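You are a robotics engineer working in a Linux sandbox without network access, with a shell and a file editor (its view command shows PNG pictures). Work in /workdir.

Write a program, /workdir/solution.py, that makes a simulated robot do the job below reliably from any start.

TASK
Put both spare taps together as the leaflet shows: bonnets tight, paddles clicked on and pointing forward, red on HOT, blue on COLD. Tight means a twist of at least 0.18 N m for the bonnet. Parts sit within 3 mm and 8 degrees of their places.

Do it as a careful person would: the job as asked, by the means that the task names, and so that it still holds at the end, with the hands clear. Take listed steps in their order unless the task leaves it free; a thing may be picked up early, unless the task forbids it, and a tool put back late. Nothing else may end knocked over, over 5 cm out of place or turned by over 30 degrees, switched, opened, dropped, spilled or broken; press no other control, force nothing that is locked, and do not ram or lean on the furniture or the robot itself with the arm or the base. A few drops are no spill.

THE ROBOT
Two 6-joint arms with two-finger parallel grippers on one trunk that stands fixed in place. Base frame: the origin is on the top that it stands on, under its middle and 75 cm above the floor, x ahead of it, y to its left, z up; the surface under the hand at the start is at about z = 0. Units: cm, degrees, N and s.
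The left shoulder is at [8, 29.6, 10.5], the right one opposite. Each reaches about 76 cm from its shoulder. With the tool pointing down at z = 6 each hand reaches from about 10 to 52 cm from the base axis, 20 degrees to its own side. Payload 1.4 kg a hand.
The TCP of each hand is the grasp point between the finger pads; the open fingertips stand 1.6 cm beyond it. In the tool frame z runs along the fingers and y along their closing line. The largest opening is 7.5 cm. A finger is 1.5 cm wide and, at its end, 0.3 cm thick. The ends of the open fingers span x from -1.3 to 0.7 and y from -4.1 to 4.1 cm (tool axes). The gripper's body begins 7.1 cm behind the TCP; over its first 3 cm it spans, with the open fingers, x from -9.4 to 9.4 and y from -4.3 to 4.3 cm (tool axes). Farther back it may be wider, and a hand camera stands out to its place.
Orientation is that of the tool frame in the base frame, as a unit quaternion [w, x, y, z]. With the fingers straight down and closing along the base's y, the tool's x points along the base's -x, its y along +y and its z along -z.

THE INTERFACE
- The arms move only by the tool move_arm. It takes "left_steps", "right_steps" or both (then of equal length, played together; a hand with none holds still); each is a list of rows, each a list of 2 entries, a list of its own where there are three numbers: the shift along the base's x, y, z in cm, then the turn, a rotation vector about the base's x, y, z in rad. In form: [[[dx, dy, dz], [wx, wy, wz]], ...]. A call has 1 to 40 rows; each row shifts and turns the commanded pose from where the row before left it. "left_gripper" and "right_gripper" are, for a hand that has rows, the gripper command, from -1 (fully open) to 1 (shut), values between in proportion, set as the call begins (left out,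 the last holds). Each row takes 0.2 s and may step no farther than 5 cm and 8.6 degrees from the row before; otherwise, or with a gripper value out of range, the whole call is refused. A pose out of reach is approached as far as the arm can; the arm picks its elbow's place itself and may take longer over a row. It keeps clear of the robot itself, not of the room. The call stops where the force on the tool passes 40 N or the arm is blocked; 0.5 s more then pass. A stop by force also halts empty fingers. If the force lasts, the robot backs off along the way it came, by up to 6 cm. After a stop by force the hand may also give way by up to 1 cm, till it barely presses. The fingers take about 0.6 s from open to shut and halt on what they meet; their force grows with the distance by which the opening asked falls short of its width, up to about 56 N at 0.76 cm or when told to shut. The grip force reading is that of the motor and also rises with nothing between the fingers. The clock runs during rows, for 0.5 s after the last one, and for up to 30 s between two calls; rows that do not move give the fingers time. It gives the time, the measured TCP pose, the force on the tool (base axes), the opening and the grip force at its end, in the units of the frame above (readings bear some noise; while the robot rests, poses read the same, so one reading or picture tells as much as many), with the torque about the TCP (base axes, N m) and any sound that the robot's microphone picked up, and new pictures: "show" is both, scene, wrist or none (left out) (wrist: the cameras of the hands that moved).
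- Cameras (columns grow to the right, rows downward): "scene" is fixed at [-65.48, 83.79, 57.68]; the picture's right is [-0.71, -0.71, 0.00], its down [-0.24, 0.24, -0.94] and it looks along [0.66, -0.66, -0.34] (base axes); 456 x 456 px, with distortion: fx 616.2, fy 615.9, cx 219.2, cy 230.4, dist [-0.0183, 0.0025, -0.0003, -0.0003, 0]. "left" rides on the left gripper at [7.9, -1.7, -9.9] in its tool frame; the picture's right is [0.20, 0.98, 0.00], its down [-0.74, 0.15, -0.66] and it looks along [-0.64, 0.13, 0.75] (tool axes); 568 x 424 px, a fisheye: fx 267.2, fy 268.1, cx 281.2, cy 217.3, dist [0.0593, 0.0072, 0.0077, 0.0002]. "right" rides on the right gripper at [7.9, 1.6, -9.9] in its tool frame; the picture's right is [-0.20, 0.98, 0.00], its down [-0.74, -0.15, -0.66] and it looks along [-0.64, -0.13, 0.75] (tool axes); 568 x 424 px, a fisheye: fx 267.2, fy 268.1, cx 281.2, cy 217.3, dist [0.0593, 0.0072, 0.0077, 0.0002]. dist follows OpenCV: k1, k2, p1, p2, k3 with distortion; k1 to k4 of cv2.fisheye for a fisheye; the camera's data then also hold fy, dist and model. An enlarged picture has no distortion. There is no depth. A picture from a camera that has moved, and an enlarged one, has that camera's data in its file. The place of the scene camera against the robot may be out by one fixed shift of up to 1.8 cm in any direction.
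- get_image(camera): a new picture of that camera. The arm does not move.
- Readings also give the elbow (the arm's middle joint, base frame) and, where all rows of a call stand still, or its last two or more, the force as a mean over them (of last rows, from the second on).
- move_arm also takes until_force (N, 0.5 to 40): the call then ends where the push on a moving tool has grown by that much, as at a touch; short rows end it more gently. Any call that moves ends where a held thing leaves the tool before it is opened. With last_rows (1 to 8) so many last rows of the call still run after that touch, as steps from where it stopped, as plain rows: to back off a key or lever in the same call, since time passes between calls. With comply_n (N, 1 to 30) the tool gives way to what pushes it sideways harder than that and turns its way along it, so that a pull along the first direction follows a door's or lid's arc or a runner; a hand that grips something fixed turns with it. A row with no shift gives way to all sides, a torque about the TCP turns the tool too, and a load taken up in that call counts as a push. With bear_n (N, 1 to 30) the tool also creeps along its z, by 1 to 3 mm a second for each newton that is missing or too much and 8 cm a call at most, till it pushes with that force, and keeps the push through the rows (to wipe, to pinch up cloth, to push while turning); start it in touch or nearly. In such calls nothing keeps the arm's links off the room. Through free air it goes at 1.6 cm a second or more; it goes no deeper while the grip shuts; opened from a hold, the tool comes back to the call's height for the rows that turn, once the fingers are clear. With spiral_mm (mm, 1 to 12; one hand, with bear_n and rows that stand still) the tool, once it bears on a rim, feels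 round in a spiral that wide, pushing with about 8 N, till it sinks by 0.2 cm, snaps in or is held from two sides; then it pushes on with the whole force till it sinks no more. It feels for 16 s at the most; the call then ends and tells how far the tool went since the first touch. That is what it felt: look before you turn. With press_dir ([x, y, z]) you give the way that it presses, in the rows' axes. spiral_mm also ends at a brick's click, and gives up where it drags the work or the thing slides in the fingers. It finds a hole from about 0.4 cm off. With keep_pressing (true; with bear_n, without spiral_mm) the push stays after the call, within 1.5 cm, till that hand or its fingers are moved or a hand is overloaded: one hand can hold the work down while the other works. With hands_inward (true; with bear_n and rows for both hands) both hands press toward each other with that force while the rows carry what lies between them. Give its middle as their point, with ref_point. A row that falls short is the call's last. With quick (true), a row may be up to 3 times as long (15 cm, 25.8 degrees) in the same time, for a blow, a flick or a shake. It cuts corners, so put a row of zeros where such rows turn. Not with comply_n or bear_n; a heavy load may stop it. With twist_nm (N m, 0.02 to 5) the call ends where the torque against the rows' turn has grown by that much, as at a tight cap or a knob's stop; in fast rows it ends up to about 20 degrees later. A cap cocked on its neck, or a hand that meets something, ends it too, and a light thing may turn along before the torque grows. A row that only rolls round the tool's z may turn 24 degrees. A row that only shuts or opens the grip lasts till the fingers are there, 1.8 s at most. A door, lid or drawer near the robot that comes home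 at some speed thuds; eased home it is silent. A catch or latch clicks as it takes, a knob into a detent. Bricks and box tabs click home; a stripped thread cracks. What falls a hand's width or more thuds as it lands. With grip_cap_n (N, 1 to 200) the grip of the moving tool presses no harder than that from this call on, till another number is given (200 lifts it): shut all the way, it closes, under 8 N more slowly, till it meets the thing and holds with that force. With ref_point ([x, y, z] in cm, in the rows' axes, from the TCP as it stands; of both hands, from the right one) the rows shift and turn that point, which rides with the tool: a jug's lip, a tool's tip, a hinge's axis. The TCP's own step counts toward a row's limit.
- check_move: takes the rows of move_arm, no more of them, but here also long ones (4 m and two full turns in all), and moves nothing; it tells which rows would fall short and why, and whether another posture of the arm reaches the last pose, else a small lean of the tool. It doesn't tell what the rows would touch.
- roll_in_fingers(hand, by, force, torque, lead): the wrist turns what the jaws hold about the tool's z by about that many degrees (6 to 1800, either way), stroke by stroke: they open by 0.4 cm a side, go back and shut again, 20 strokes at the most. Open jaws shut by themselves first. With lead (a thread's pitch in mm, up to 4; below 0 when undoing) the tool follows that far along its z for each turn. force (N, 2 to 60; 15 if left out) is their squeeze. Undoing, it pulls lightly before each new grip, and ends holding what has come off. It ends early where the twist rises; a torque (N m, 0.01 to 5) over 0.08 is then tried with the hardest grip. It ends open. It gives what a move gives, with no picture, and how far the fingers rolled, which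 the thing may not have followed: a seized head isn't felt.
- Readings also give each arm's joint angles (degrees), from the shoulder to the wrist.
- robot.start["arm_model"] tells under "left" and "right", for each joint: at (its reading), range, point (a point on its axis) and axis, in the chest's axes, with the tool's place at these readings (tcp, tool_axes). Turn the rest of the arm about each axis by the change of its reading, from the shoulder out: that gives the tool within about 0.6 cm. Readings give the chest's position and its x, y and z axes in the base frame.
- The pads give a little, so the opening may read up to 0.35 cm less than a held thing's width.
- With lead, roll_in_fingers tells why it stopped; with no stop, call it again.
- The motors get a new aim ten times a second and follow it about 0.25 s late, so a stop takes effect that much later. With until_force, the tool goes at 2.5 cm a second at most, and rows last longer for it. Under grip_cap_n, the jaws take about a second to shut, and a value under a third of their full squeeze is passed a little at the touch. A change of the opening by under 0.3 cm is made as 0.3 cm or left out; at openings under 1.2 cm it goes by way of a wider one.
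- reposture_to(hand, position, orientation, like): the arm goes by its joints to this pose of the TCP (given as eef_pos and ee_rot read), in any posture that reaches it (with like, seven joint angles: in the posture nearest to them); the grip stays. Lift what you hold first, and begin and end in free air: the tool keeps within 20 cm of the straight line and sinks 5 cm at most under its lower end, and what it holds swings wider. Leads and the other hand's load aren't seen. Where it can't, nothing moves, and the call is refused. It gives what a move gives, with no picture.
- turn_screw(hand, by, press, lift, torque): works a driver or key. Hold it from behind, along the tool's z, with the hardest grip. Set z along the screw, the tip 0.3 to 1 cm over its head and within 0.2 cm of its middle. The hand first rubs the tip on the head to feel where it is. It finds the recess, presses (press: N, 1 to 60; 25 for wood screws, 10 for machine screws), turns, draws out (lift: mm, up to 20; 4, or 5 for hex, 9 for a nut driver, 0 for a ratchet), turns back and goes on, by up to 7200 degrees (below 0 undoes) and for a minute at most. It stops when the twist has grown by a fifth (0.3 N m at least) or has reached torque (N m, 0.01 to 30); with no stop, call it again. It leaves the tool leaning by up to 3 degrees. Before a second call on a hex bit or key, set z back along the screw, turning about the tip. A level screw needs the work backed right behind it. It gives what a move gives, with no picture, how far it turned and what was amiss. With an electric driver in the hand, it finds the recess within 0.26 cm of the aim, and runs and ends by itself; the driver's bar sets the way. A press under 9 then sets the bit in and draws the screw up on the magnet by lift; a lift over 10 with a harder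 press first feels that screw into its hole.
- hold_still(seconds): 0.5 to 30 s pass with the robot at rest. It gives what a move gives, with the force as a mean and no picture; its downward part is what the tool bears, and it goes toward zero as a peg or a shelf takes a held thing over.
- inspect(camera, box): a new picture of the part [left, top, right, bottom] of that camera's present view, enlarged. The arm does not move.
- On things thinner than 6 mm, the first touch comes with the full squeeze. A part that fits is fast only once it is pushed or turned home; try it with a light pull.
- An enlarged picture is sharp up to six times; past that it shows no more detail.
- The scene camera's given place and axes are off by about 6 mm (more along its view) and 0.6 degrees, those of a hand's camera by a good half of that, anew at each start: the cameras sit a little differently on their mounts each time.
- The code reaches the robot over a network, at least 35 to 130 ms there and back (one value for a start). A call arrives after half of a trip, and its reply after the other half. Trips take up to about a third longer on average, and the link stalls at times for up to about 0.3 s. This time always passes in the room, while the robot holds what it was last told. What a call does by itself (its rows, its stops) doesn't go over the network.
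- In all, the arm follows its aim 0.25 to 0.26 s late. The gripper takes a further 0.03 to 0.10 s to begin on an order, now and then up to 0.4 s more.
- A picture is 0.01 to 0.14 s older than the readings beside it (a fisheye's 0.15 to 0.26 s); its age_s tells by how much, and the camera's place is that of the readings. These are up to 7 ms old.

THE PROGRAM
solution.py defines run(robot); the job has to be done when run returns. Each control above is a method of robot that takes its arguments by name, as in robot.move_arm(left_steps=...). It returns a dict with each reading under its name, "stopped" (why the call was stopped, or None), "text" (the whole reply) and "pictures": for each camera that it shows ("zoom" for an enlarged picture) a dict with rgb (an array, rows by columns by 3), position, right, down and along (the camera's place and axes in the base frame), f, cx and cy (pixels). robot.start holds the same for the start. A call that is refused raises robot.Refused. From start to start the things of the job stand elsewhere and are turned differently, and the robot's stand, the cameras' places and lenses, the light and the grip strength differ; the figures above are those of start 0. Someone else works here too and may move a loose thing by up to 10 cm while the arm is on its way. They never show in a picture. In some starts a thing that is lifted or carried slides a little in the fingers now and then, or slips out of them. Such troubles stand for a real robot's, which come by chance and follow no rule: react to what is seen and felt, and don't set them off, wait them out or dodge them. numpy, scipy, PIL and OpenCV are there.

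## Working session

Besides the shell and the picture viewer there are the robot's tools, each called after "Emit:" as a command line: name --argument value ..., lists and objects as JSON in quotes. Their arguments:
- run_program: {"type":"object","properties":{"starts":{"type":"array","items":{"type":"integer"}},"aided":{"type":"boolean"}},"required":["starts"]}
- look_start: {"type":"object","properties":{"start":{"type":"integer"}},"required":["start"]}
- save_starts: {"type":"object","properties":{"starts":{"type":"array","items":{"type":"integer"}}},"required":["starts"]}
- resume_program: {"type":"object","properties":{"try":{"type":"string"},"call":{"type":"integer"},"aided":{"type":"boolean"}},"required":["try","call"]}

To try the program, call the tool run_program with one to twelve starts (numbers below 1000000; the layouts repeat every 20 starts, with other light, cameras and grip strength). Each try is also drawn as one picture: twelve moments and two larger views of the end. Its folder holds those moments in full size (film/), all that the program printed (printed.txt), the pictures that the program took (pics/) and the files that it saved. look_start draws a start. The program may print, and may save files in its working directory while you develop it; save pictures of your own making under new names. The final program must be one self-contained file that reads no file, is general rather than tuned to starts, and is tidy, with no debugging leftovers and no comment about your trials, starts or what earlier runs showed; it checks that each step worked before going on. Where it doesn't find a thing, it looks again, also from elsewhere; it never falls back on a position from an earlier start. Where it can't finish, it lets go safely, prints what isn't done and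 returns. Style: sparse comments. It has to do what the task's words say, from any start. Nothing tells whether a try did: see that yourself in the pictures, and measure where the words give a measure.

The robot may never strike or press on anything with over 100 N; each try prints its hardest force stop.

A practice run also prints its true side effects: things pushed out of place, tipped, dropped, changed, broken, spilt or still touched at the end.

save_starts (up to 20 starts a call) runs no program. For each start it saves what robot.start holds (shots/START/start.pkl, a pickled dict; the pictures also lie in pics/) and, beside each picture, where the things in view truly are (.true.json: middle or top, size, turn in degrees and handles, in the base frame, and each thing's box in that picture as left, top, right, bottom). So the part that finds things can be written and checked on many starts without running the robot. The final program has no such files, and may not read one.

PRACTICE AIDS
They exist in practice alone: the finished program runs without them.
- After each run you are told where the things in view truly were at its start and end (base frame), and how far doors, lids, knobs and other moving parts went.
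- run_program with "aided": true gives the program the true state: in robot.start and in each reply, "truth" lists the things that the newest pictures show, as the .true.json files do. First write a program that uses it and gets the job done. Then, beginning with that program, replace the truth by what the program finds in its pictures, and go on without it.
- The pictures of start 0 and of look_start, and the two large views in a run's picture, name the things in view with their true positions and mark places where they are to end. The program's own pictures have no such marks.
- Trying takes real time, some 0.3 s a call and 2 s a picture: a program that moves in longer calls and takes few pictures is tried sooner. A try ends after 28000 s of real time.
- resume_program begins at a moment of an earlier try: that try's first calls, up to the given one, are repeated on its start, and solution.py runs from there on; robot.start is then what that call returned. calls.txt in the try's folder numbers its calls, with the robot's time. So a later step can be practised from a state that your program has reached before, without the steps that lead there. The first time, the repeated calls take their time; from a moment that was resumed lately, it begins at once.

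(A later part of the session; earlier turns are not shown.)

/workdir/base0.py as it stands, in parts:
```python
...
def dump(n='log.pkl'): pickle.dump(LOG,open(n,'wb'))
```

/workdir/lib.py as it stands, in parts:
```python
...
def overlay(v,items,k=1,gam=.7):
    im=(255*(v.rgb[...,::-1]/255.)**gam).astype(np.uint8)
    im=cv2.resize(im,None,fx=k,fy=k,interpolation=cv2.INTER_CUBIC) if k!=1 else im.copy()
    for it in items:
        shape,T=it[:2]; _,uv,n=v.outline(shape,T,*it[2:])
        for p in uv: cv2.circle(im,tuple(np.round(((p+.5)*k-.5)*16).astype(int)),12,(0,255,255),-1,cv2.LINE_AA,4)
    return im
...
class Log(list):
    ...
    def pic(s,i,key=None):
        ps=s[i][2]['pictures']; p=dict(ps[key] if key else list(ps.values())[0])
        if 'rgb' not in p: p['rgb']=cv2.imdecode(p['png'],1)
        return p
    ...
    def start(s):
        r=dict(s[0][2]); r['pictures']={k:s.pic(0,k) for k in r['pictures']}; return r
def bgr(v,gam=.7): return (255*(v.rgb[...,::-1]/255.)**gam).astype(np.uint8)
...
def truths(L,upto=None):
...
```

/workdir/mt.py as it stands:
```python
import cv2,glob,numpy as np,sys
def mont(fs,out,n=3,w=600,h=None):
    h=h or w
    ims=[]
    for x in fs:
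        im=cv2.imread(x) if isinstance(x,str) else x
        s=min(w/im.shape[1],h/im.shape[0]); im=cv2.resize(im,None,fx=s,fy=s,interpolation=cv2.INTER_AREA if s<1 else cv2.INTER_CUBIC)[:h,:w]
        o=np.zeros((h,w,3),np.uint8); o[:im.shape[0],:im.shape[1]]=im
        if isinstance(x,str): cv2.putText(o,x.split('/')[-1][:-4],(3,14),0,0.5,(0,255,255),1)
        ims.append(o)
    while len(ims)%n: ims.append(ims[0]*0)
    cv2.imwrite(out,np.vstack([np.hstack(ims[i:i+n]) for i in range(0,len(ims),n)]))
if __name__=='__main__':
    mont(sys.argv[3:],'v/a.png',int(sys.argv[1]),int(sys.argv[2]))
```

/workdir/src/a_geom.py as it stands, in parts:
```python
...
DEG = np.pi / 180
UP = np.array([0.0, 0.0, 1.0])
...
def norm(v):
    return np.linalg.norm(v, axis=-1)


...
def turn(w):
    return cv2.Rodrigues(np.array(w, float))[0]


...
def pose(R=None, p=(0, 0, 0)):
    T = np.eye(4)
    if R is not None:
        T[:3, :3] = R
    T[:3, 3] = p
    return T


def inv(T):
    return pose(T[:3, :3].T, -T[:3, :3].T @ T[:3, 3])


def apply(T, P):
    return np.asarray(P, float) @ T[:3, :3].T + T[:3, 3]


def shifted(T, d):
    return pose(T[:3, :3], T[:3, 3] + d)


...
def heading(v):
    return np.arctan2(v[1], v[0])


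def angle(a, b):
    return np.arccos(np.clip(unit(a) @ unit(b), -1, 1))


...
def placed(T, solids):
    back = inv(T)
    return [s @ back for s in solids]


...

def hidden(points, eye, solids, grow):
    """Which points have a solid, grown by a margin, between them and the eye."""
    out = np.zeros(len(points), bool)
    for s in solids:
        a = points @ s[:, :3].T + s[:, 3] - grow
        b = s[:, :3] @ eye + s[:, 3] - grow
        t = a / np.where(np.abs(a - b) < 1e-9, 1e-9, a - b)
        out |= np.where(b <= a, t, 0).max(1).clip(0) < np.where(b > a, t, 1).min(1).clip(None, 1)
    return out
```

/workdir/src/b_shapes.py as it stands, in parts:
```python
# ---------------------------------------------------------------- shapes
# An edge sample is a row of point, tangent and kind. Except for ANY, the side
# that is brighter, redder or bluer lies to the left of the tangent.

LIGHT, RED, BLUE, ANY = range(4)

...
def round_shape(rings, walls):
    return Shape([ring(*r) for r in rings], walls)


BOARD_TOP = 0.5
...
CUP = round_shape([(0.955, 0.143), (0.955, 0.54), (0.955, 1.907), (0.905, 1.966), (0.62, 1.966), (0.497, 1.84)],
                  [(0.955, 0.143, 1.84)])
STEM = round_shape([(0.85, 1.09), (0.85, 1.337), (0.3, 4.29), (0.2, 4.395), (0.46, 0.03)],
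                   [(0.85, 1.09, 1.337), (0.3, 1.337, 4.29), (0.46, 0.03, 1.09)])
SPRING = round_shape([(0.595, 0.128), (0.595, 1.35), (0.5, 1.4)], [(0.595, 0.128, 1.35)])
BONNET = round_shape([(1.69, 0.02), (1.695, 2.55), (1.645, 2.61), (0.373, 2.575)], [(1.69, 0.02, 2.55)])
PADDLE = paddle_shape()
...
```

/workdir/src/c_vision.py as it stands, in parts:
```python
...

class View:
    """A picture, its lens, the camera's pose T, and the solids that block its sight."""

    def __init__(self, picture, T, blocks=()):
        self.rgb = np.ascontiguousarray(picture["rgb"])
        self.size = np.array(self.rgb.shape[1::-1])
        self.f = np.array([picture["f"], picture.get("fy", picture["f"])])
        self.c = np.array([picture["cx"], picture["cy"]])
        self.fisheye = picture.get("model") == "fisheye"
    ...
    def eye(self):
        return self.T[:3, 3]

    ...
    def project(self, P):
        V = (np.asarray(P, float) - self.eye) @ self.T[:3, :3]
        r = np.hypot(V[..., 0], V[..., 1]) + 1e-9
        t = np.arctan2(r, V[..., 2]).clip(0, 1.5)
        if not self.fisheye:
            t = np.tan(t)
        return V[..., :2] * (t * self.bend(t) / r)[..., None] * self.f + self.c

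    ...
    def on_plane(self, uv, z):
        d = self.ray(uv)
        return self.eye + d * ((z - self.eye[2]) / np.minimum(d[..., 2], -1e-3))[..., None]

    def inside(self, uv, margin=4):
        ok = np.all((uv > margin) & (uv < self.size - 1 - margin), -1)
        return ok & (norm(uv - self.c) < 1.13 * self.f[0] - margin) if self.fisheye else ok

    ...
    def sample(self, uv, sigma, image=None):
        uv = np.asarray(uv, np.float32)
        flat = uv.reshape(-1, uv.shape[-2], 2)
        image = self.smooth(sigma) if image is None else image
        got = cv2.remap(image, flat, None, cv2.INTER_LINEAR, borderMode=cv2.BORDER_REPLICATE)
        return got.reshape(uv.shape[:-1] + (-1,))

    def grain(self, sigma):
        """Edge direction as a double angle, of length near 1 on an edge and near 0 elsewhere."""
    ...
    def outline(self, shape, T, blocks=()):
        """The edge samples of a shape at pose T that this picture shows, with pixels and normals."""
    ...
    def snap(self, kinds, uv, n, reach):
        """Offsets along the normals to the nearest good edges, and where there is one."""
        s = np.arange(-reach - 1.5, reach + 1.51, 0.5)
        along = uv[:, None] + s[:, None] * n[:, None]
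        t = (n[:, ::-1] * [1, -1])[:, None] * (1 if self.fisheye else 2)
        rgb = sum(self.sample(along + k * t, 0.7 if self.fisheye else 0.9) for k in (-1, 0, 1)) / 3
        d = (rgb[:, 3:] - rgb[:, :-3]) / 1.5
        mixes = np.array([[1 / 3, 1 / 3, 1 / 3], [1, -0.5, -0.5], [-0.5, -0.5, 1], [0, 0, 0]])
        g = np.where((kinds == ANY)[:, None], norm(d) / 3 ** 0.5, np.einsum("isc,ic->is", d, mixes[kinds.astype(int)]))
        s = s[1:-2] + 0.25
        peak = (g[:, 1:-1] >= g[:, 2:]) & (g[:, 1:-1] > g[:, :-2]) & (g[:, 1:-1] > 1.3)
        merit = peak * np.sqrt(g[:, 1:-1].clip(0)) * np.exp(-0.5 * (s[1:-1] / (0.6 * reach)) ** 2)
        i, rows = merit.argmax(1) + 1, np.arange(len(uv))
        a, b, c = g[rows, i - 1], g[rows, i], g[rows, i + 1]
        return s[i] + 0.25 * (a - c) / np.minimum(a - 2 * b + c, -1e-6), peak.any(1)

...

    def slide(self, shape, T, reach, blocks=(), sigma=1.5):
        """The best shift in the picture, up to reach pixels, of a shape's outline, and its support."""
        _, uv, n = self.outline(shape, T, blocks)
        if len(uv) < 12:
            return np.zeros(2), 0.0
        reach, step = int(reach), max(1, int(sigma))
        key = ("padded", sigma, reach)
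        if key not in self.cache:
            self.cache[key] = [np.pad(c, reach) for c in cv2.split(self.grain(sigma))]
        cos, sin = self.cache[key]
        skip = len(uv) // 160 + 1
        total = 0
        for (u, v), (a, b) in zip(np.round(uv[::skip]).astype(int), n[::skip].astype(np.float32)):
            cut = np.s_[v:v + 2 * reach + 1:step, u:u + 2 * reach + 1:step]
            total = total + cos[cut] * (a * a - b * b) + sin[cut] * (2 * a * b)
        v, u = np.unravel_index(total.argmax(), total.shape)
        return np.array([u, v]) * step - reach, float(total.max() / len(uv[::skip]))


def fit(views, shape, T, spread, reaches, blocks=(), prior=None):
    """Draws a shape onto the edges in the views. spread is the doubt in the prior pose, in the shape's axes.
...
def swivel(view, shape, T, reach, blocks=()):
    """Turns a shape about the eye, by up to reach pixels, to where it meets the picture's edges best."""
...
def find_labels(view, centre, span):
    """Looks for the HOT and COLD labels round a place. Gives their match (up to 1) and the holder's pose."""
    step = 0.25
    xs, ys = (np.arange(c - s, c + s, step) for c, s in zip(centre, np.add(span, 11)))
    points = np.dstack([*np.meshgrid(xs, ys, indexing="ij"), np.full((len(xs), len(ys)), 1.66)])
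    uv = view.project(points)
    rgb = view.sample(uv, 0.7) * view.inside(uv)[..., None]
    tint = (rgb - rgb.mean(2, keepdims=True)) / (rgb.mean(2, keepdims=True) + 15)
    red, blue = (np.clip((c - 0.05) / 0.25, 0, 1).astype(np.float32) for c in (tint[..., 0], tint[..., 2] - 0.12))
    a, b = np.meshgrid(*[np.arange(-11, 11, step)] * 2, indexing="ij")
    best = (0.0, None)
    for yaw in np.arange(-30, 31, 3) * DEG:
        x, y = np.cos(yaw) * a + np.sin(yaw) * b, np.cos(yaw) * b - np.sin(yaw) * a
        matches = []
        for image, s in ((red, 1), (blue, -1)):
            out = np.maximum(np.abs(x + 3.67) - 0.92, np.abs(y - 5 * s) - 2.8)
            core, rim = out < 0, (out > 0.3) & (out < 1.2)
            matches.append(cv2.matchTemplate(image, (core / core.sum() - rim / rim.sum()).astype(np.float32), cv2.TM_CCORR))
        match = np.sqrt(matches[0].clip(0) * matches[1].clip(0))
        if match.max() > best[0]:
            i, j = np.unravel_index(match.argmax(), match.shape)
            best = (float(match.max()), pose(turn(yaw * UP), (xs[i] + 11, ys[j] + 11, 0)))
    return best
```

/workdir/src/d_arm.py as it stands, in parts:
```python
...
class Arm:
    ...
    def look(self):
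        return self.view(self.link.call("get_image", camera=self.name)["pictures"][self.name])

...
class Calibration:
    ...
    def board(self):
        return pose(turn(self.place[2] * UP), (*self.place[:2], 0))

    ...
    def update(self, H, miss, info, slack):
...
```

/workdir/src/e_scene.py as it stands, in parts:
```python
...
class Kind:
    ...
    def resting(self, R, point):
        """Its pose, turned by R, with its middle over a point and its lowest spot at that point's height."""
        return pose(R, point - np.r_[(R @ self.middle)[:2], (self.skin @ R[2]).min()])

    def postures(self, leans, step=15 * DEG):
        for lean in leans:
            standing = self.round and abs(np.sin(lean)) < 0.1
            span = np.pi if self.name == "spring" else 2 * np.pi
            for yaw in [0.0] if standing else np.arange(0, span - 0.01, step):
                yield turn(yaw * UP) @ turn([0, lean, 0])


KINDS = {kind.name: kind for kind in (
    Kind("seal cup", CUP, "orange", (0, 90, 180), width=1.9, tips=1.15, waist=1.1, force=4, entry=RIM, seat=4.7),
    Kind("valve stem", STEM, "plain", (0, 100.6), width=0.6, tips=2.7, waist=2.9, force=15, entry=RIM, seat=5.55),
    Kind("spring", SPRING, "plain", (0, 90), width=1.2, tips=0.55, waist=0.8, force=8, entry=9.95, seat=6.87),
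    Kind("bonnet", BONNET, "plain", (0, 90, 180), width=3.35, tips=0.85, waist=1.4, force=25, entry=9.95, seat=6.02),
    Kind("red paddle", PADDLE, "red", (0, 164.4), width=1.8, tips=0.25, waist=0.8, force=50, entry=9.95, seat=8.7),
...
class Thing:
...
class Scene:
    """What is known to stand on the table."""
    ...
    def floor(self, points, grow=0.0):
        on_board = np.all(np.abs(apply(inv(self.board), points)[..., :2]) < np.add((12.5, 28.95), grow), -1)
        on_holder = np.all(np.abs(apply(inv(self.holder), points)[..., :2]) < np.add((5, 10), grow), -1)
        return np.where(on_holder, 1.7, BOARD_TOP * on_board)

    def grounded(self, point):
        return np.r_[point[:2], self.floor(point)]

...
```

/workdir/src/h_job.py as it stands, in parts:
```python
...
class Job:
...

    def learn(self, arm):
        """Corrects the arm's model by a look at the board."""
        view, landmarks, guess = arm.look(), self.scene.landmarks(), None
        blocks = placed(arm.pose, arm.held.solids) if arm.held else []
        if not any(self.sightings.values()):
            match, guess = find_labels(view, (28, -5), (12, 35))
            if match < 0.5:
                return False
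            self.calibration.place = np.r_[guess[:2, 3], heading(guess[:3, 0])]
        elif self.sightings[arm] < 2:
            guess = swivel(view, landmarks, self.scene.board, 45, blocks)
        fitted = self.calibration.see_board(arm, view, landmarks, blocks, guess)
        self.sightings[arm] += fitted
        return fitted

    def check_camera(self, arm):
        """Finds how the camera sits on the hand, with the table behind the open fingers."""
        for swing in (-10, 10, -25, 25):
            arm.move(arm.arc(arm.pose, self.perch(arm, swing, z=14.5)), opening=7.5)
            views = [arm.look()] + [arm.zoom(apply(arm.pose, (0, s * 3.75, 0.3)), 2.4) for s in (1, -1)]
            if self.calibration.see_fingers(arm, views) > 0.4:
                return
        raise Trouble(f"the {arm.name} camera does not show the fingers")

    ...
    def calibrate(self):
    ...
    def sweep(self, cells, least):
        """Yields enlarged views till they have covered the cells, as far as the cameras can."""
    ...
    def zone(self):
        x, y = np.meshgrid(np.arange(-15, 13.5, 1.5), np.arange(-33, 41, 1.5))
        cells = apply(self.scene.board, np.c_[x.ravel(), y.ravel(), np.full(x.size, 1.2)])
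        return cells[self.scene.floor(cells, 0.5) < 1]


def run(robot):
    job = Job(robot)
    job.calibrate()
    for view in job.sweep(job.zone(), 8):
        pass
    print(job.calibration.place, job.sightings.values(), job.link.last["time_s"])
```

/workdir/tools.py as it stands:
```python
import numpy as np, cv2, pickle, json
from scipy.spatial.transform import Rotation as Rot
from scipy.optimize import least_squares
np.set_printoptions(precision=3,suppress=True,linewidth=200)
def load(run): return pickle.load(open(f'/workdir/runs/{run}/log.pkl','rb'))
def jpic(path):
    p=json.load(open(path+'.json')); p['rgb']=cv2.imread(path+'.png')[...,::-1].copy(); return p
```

View /workdir/v/a.png

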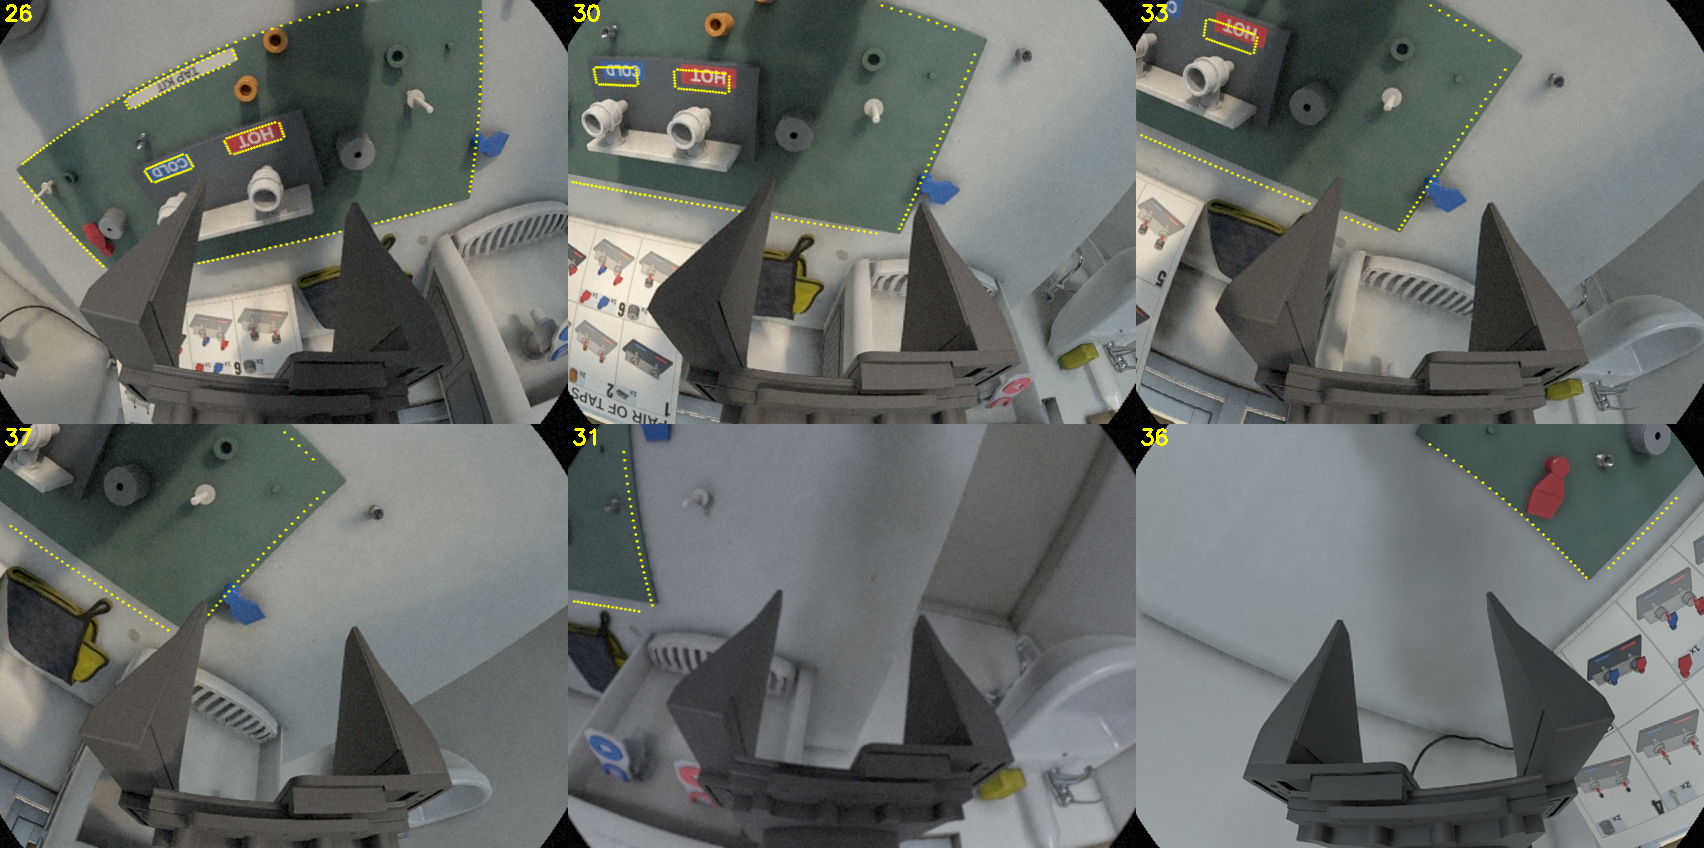

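```bash
cd /workdir; python3 - <<'E'
s=open('src/h_job.py').read()
old=s[s.index('    def learn('):s.index('    def check_camera(')]
s=s.replace(old,'''    def learn(self, arm):
        """Corrects the arm's model by a look at the board."""
        view, landmarks = arm.look(), self.scene.landmarks()
        blocks = placed(arm.pose, arm.held.solids) if arm.held else []
        see = functools.partial(self.calibration.see_board, arm, view, landmarks, blocks)
        if any(self.sightings.values()):
            settled = self.sightings[arm] > 1
            fitted = (settled and see()) or see(swivel(view, landmarks, self.scene.board, 22 if settled else 45, blocks))
        else:
            match, guess = find_labels(view, (28, -5), (12, 35))
            if match < 0.5:
                return False
            self.calibration.place = np.r_[guess[:2, 3], heading(guess[:3, 0])]
            fitted = see(guess)
        self.sightings[arm] += fitted
        return fitted

''')
open('src/h_job.py','w').write(s)
E
cat >> lib.py <<'E'
class Replay:
    class Refused(Exception): pass
    def __init__(s,L): s.L=L; s.i=0; s.start=L.start()
    def __getattr__(s,name):
        def call(**k):
            s.i+=1
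            while s.L[s.i][0] in ('note',): s.i+=1
            assert s.L[s.i][0]==name,(s.i,name,s.L[s.i][0])
            r=dict(s.L[s.i][2]); r['pictures']={key:s.L.pic(s.i,key) for key in r['pictures']}; return r
        return call
E
cat > t12.py <<'E'
from lib import *
np.set_printoptions(precision=1,suppress=True,linewidth=200)
data=[]
for n in (20,23,32,34,38,39):
    L=Log(f'016_start{n}'); j=Job(Replay(L)); j.calibrate(); tr=truths(L)
    lr=j.learn; ok=[]
    j.learn=lambda a: ok.append(lr(a))
    vs=list(j.sweep(j.zone(),8)); print(n,ok,len(vs))
    h=np.array(tr['tap holder'][0]['centre'])*[1,1,0]
    M=j.scene.board@inv(pose(p=h))
    things=[(k,apply(M,t['centre']),t) for k in KINDS if k in tr for t in tr[k]]
    data.append(dict(n=n,board=j.scene.board,views=vs,things=things))
pickle.dump([dict(d,views=[dict(vars(v),cache={}) for v in d['views']]) for d in data],open('sv.pkl','wb'))
ims=[]
for d in data:
    for k,c,t in d['things']:
        best=max(d['views'],key=lambda v:min(v.project(c).min(),(v.size-v.project(c)).min()))
        u,w=best.project(c).astype(int); im=cv2.copyMakeBorder(bgr(best,1),60,60,60,60,0)
        ims.append(im[w:w+120,u:u+120] if 0<=u<568 and 0<=w<568 else np.zeros((120,120,3),np.uint8))
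    while len(ims)%10: ims.append(np.zeros((120,120,3),np.uint8))
mont(ims,'v/a.png',10,180)
E
rm -f v/a.png; python3 t12.py
```

```text
20 [True, True, True, True, True, True, True] 10
23 [True, True, True, True, True, True, True, True, True] 13
32 [True, True, True, True, True, True, True, True] 13
34 [True, True, True, True, True, True, True, True, True] 14
38 [True, True, True, True, True, True, True] 10
39 [True, True, True, True, True, True, True] 12
```

View /workdir/v/a.png

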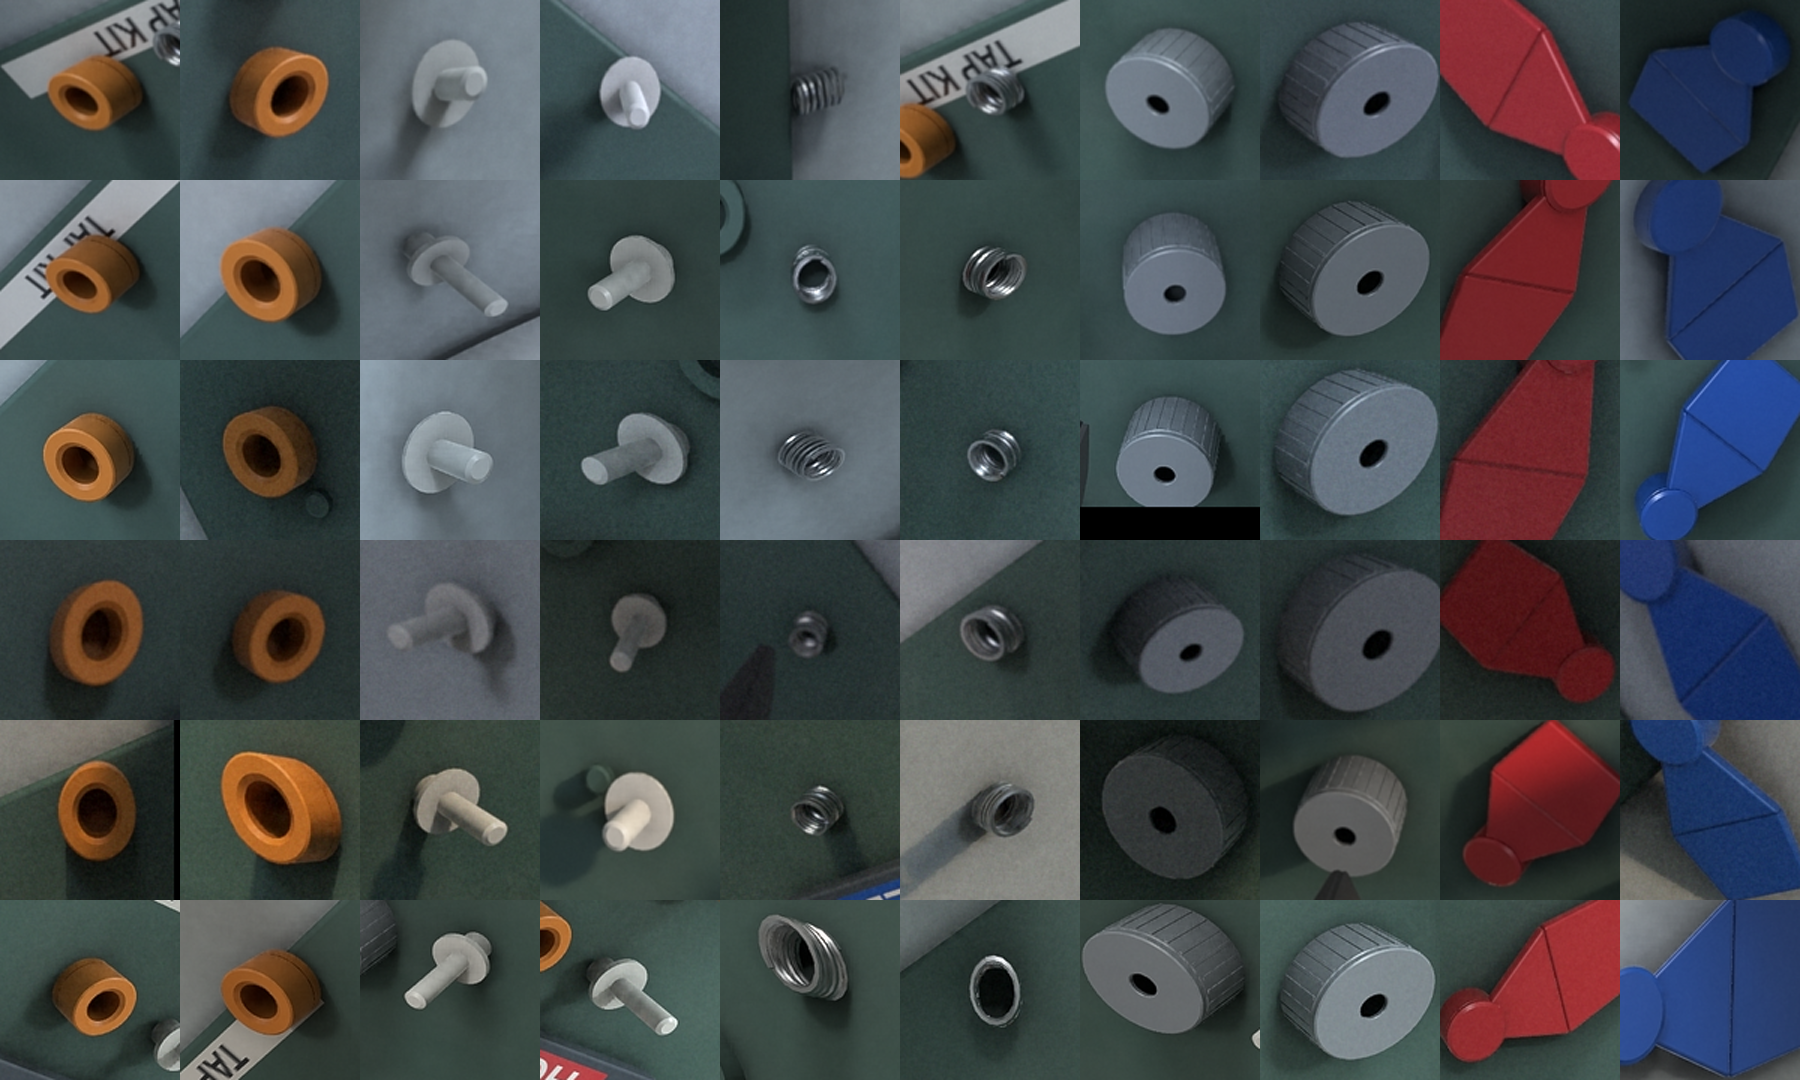

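```bash
cd /workdir; python3 - <<'E'
s=open('src/b_shapes.py').read()
s=s.replace('''# An edge sample is a row of point, tangent and kind. Except for ANY, the side
# that is brighter, redder or bluer lies to the left of the tangent.

LIGHT, RED, BLUE, ANY = range(4)''','''# An edge sample is a row of point, tangent and kind. The side that is lighter, redder or bluer
# lies to the left of the tangent. A TEXTURE sample has a sure direction but no sure place.

LIGHT, RED, BLUE, ANY, TEXTURE = range(5)''')
s=s.replace('''SPRING = round_shape([(0.595, 0.128), (0.595, 1.35), (0.5, 1.4)], [(0.595, 0.128, 1.35)])''','''SPRING = round_shape([(0.595, 0.128), (0.595, 1.35), (0.5, 1.4)] + [(0.595, z, 0.12, TEXTURE) for z in (0.43, 0.74, 1.05)],
                     [(0.595, 0.128, 1.35)])''')
s=s.replace("BONNET = round_shape([(1.69, 0.02), (1.695, 2.55)","BONNET = round_shape([(1.38, 0.02), (1.69, 0.02), (1.695, 2.55)")
open('src/b_shapes.py','w').write(s)
s=open('src/c_vision.py').read()
s=s.replace("[-0.5, -0.5, 1], [0, 0, 0]])","[-0.5, -0.5, 1], [0, 0, 0], [0, 0, 0]])")
s=s.replace('''    def slide(self''','''    def tint(self, shape, T, blocks=()):
        """The median colour within a shape's outline, less its brightness."""
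        uv = self.outline(shape, T, blocks)[1]
        pairs = np.random.default_rng(0).integers(len(uv), size=(2, 150))
        return np.median(chroma(self.sample(uv[pairs].mean(0), 1.5)), 0)

    def slide(self''')
s=s.replace('''class View:''','''def chroma(rgb):
    grey = rgb.mean(-1, keepdims=True)
    return (rgb - grey) / (grey + 15)


class View:''')
s=s.replace("    tint = (rgb - rgb.mean(2, keepdims=True)) / (rgb.mean(2, keepdims=True) + 15)\n","    tint = chroma(rgb)\n")
open('src/c_vision.py','w').write(s)
E
cat > svl.py <<'E'
from lib import *
np.set_printoptions(precision=2,suppress=True,linewidth=200)
class Cal: pass
def load(f='sv.pkl'):
    data=pickle.load(open(f,'rb'))
    for d in data:
        vs=[]
        for x in d['views']:
            v=View.__new__(View); vars(v).update(x); vs.append(v)
        d['views']=vs; c=Cal(); c.board=d['board']; d['scene']=Scene(c)
    return data
def true_pose(k,c,t,board):
    K=KINDS[k]; R=turn((t['yaw']-90)*DEG*UP+heading(board[:3,0])*UP) if not K.round else np.eye(3)
    if t['tilt']>45: R=turn([-np.pi/2,0,0])
    return pose(R,c-R@([2.05,0,.8] if not K.round else [0,0,K.height/2]))
E
python3 - <<'E'
from svl import *
D=load()
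for d in D:
    o={}
    for k,c,t in d['things']:
        T=true_pose(k,c,t,d['board'])
        for v in d['views']:
            if v.inside(v.project(c),25) and len(v.outline(KINDS[k].shape,T)[1])>20: o.setdefault(k[:4],[]).append(v.tint(KINDS[k].shape,T))
    for p in ((8,20),(8,-20),(-9,-12),(-9,12),(-15,20),(-15,-20),(0,36)):
        P=apply(d['board'],(*p,.5))
        for v in d['views']:
            if v.inside(v.project(P),25) and len(v.outline(CUP,pose(p=P))[1])>20: o.setdefault('board' if abs(p[0])<12 and p[1]<29 else 'table',[]).append(v.tint(CUP,pose(p=P)))
    print(d['n'],' '.join(f"{k}:{np.min(x,0)[:2]}..{np.max(x,0)[:2]}" for k,x in o.items()))
E
```

```text
20 seal:[ 0.46 -0.03]..[ 0.49 -0.02] valv:[-0.04 -0.01]..[-0.04  0.01] spri:[-0.07 -0.02]..[-0.04  0.01] bonn:[-0.09 -0.02]..[-0.08  0.  ] red :[ 0.65 -0.4 ]..[ 0.7  -0.37] blue:[-0.4  -0.12]..[-0.37 -0.11] board:[-0.17  0.06]..[-0.15  0.09] table:[-0.08 -0.01]..[-0.07  0.01]
23 seal:[ 0.46 -0.03]..[ 0.48 -0.02] valv:[-0.05  0.01]..[-0.03  0.02] spri:[-0.11  0.01]..[-0.05  0.03] bonn:[-0.09 -0.01]..[-0.07  0.  ] red :[ 0.65 -0.37]..[ 0.68 -0.35] blue:[-0.4  -0.12]..[-0.4  -0.12] board:[-0.16  0.07]..[-0.13  0.1 ] table:[-0.08 -0.  ]..[-0.08  0.01]
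32 seal:[ 0.41 -0.02]..[ 0.47 -0.01] valv:[-0.06  0.01]..[-0.06  0.02] spri:[-0.11  0.01]..[-0.08  0.03] bonn:[-0.1  0. ]..[-0.1  0. ] red :[ 0.54 -0.34]..[ 0.62 -0.31] blue:[-0.51 -0.14]..[-0.49 -0.14] board:[-0.18  0.08]..[-0.16  0.09] table:[-0.09  0.01]..[-0.08  0.01]
34 seal:[ 0.46 -0.05]..[ 0.5  -0.04] valv:[-0.02 -0.01]..[0.02 0.01] spri:[-0.05  0.  ]..[-0.04  0.02] bonn:[-0.06 -0.01]..[-0.03  0.  ] red :[ 0.59 -0.37]..[ 0.7  -0.31] blue:[-0.43 -0.14]..[-0.43 -0.13] board:[-0.13  0.07]..[-0.1   0.08] table:[-0.06 -0.01]..[-0.03  0.  ]
38 seal:[ 0.49 -0.05]..[ 0.59 -0.04] valv:[0.04 0.01]..[0.07 0.02] spri:[-0.05  0.01]..[-0.01  0.03] bonn:[-0.04 -0.  ]..[-0.    0.02] red :[ 0.64 -0.36]..[ 0.68 -0.35] blue:[-0.45 -0.1 ]..[-0.42 -0.09] board:[-0.11  0.09]..[-0.07  0.12] table:[-0.05  0.  ]..[-0.    0.02]
39 seal:[ 0.47 -0.04]..[ 0.54 -0.02] valv:[-0.08  0.01]..[0.01 0.08] spri:[-0.07  0.03]..[-0.03  0.06] bonn:[-0.07  0.01]..[-0.03  0.02] red :[ 0.69 -0.37]..[ 0.7  -0.36] blue:[-0.4  -0.11]..[-0.32 -0.09] board:[-0.14  0.09]..[-0.1  0.1] table:[-0.02  0.01]..[-0.01  0.02]
```

```bash
cd /workdir; cat > src/f_find.py <<'E'

# ---------------------------------------------------------------- finding things

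TINTS = {"orange": (0.48, -0.03), "red": (0.66, -0.36), "blue": (-0.42, -0.12), "plain": (-0.04, 0.0), "green": (-0.1, 0.13)}


def tint_names(colours):
    return np.array(list(TINTS))[norm(colours[..., None, :2] - np.array(list(TINTS.values()))).argmin(-1)]


def seeds(view, scene):
    """Pixels round which the picture has edges that the board and the holder do not explain."""
    step = 0.16
    frame = np.array([(0, 0), (1, 0), (0, 1), (1, 1)]) * view.size
    corners = apply(inv(scene.board), view.on_plane(frame, BOARD_TOP))[:, :2].clip((-24, -50), (14.5, 50))
    x, y = np.meshgrid(*(np.arange(a, b + step, step) for a, b in zip(corners.min(0), corners.max(0))))
    points = apply(scene.board, np.dstack([x, y, np.full(x.shape, BOARD_TOP)]))
    uv = view.project(points)
    free = view.inside(uv) & (np.abs(np.maximum(np.abs(x) - 12.45, np.abs(y) - 28.9)) > 0.45)
    free &= np.maximum(np.abs(x + 11.45) - 0.6, np.abs(y) - 6.0) > 0.3
    free[free] = ~hidden(points[free], view.eye, view.blocks + scene.blocks(), 0.35)
    edges = view.sample(uv, 0, cv2.GaussianBlur(norm(view.grain(1.5)), (0, 0), 1.5))[..., 0]
    busy = cv2.GaussianBlur((edges - 0.25).clip(0) * free.astype(np.float32), (0, 0), 0.5 / step)
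    peaks = (busy >= cv2.dilate(busy, np.ones((11, 11)))) & (busy > 0.04)
    return uv[peaks][np.argsort(-busy[peaks])][:24]


def refine(view, kind, T, doubt, blocks=(), reaches=(8, 6, 4, 3, 3)):
    """Fits a resting thing. doubt is in its place (level, in height), its yaw and its tilt."""
    level, height, yaw, tilt = doubt
    if kind.round and abs(T[2, 2]) > 0.9:
        yaw = 1e-3
    R = np.kron(np.eye(2), T[:3, :3])
    spread = R.T @ np.diag(np.square([level, level, height, tilt, tilt, yaw])) @ R
    return fit([view], kind.shape, T, spread, reaches, blocks)[0]


def slid(view, shape, T, middle, reach, blocks=()):
    """A pose shifted on the level by up to about reach, to where the shape meets the picture's edges best."""
    centre = apply(T, middle)
    scale = view.scale(centre)
    shift, support = view.slide(shape, T, 8 * np.ceil(reach * scale / 8), blocks, 2.5 if scale > 35 else 2.0)
    return shifted(T, view.on_plane(view.project(centre) + shift, centre[2]) - centre), support


def match(view, scene, kind, pixel, leans, reach, blocks):
    """The best resting pose of a kind near a pixel: its evidence, and the Thing."""
    point = scene.grounded(view.on_plane(pixel, scene.floor(view.on_plane(pixel, 1.0)) + min(kind.height / 2, 1.3)))
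    tries = [slid(view, kind.shape, kind.resting(R, point), kind.middle, reach, blocks) for R in kind.postures(leans)]
    best = (0.0, None)
    for T, _ in sorted(tries, key=lambda pair: -pair[1])[:3]:
        centre = apply(T, kind.middle)
        lift = scene.floor(apply(T, kind.waist * UP)) - point[2]
        T = shifted(T, view.on_plane(view.project(centre), centre[2] + lift) - centre)
        T = refine(view, kind, T, (0.5, 0.12, 0.15, 0.002 if kind.round else 0.05), blocks, (6, 4, 3))
        agreement = view.agreement(kind.shape, T, blocks, 1.5)
        evidence = (agreement - 0.3).sum()
        if evidence > best[0]:
            tint = tint_names(view.tint(kind.shape, T, blocks))
            if tint == kind.tint or (tint, kind.shape) in (("green", STEM), ("green", SPRING)):
                best = (evidence, Thing(kind, T, agreement.mean()))
    return best


def covers(view, thing, pixel, margin):
    return hidden(view.on_plane(pixel, 0.0)[None], view.eye, thing.solids, margin)[0]


def sight(view, scene):
    """All the things that an enlarged view shows."""
    found, blocks = [], scene.blocks()
    for pixel in seeds(view, scene):
        if any(covers(view, thing, pixel, 0.25) for thing in found):
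            continue
        patch = pixel + 0.6 * view.scale(view.on_plane(pixel, 1.0)) * np.mgrid[-1:1:7j, -1:1:7j].reshape(2, -1).T
        names = tint_names(chroma(view.sample(patch, 1.5)))
        tints = [t for t in ("orange", "red", "blue") if np.mean(names == t) > 0.15] or ["plain", "green"]
        kinds = [kind for kind in KINDS.values() if kind.tint in tints]
        hiding = blocks + [s for thing in found if thing.kind.force for s in thing.solids]
        best = (0.0, None)
        for leans in (np.s_[:1], np.s_[1:]):
            for kind in kinds:
                if len(kind.leans[leans]) and (best[1] is None or best[1].score < 0.72):
                    best = max(best, match(view, scene, kind, pixel, kind.leans[leans], kind.radius + 0.2, hiding), key=lambda b: b[0])
        thing = best[1]
        if thing and best[0] > 5 and not any(norm(thing.middle - other.middle) < 1.0 for other in found):
            thing.evidence = best[0]
            found.append(thing)
    return found
E
mv src/f_plan.py src/g_plan.py
cat > t13.py <<'E'
from svl import *
import time,sys
D=load(sys.argv[1] if len(sys.argv)>1 else 'sv.pkl'); ims=[]
for d in D:
    t0=time.time(); hits={i:[] for i in range(len(d['things']))}; fp=[]; ns=0; fx=[]
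    for v in d['views']:
        ns+=len(seeds(v,d['scene']))
        for th in sight(v,d['scene']):
            i=min(hits,key=lambda i:norm(d['things'][i][1]-th.middle)); k,c,t=d['things'][i]
            lean=round(angle(th.T[:3,2],UP)/DEG/10)*10
            if k==th.kind.name and norm(c-th.middle)<1: hits[i].append(f"{th.score:.2f}/{th.evidence:.0f}"+(f"L{lean}" if lean else '')+(f"e{norm(c-th.middle):.1f}" if norm(c-th.middle)>.35 else ''))
            elif th.kind.force:
                fp.append(f"{th.kind.name[:6]}{th.score:.2f}/{th.evidence:.0f}L{lean}"); u,w=v.project(th.middle).astype(int).clip(0,567)
                ims.append(tag(cv2.copyMakeBorder(overlay(v,[(th.kind.shape,th.T)]),70,70,70,70,0)[w:w+140,u:u+140],f"{d['n']} {th.score:.2f}"))
            else: fx.append(f"{th.kind.name[0]}{apply(inv(d['board']),th.T[:3,3])[:2].round(1).tolist()}{th.score:.2f}")
        v.cache={}
    print(d['n'],'seeds',ns,'t',round(time.time()-t0),'; '.join(d['things'][i][0][:4]+' '+','.join(h) for i,h in hits.items())); print('   FP',' '.join(fp)); print('   FX',' '.join(fx))
if ims: mont(ims[:60],'v/a.png',10,180)
E
rm -f v/a.png; python3 t13.py
```

```text
Still running in the background as job /tmp/bash_jobs.1000/7f55828bf22a (pid 3310).
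```

```bash
cat /tmp/bash_jobs.1000/7f55828bf22a/stdout; kill -- -$(cat /tmp/bash_jobs.1000/7f55828bf22a/pid); cd /workdir; cat > t14.py <<'E'
from svl import *
import cProfile,pstats,time
D=load(); d=D[0]
for v in d['views']: print(len(seeds(v,d['scene'])),end=' ')
v=d['views'][1]
cProfile.run("sight(v,d['scene'])",'/tmp/p'); pstats.Stats('/tmp/p').sort_stats('cumtime').print_stats(14)
E
timeout 200 python3 t14.py | cut -c1-150
```

```text
18 22 24 9 24 23 24 16 13 21 Sat Dec 26 11:54:28 2026    /tmp/p

         1838259 function calls (1838257 primitive calls) in 12.387 seconds

   Ordered by: cumulative time
   List reduced from 250 to 14 due to restriction <14>

   ncalls  tottime  percall  cumtime  percall filename:lineno(function)
        1    0.000    0.000   12.387   12.387 {built-in method builtins.exec}
        1    0.000    0.000   12.386   12.386 <string>:1(<module>)
        1    0.004    0.004   12.386   12.386 /workdir/src/f_find.py:69(sight)
      104    0.019    0.000   12.128    0.117 /workdir/src/f_find.py:46(match)
     1572    0.172    0.000    7.186    0.005 /workdir/src/c_vision.py:84(outline)
      823    0.026    0.000    6.862    0.008 /workdir/src/f_find.py:38(slid)
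      823    2.192    0.003    6.359    0.008 /workdir/src/c_vision.py:127(slide)
     3258    3.446    0.001    5.450    0.002 /workdir/src/a_geom.py:117(hidden)
      178    0.009    0.000    3.971    0.022 /workdir/src/f_find.py:28(refine)
      178    0.169    0.001    3.930    0.022 /workdir/src/c_vision.py:146(fit)
   117263    1.707    0.000    1.707    0.000 {method 'reduce' of 'numpy.ufunc' objects}
     1572    0.143    0.000    1.667    0.001 /workdir/src/b_shapes.py:43(edges)
     5182    0.088    0.000    0.929    0.000 /workdir/src/b_shapes.py:15(chain)
    46242    0.043    0.000    0.830    0.000 {method 'max' of 'numpy.ndarray' objects}
```

```bash
cd /workdir; python3 - <<'E'
s=open('src/a_geom.py').read()
old=s[s.index('def hidden('):]
s=s.replace(old,'''def crossings(points, eye, solids, grow):
    """For each solid, grown by a margin, which points have it between them and the eye."""
    planes, firsts = np.vstack(solids), np.cumsum([0] + [len(s) for s in solids[:-1]])
    a = planes[:, :3] @ points.T + planes[:, 3:] - grow
    b = (planes[:, :3] @ eye + planes[:, 3] - grow)[:, None]
    t = a / np.where(np.abs(a - b) < 1e-9, 1e-9, a - b)
    enter = np.maximum.reduceat(np.where(b <= a, t, 0), firsts).clip(0)
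    return enter < np.minimum.reduceat(np.where(b > a, t, 1), firsts).clip(None, 1)


def hidden(points, eye, solids, grow):
    out = np.zeros(len(points), bool)
    if len(solids) > 3 and len(points):
        middle = points.mean(0)
        solids = itertools.compress(solids, crossings(middle[None], eye, solids, grow + norm(points - middle).max())[:, 0])
    for solid in solids:
        out |= crossings(points, eye, [solid], grow)[0]
    return out
''')
s=s.replace('''    enter = np.maximum.reduceat(np.where(b <= a, t, 0), firsts).clip(0)
    return enter < np.minimum.reduceat(np.where(b > a, t, 1), firsts).clip(None, 1)
''','''    enter, leave = np.where(b <= a, t, 0).clip(0), np.where(b > a, t, 1).clip(None, 1)
    if len(solids) == 1:
        return (enter.max(0) < leave.min(0))[None]
    return np.maximum.reduceat(enter, firsts) < np.minimum.reduceat(leave, firsts)
''')
open('src/a_geom.py','w').write(s)
E
cat > t15.py <<'E'
from svl import *
D=load(); ims=[]
for di,vi in ((0,1),(0,2),(0,4),(3,1),(3,3),(4,2),(4,3),(1,3)):
    d=D[di]; v=d['views'][vi]; im=bgr(v)
    e=norm(v.grain(1.5))
    for p in seeds(v,d['scene']): cv2.circle(im,tuple(p.astype(int)),8,(0,255,255),2)
    ims+= [im,cv2.cvtColor((e*255).astype(np.uint8),8)]
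mont(ims,'v/a.png',4,450)
E
rm -f v/a.png; timeout 200 python3 t15.py
```

```text
(no output)
```

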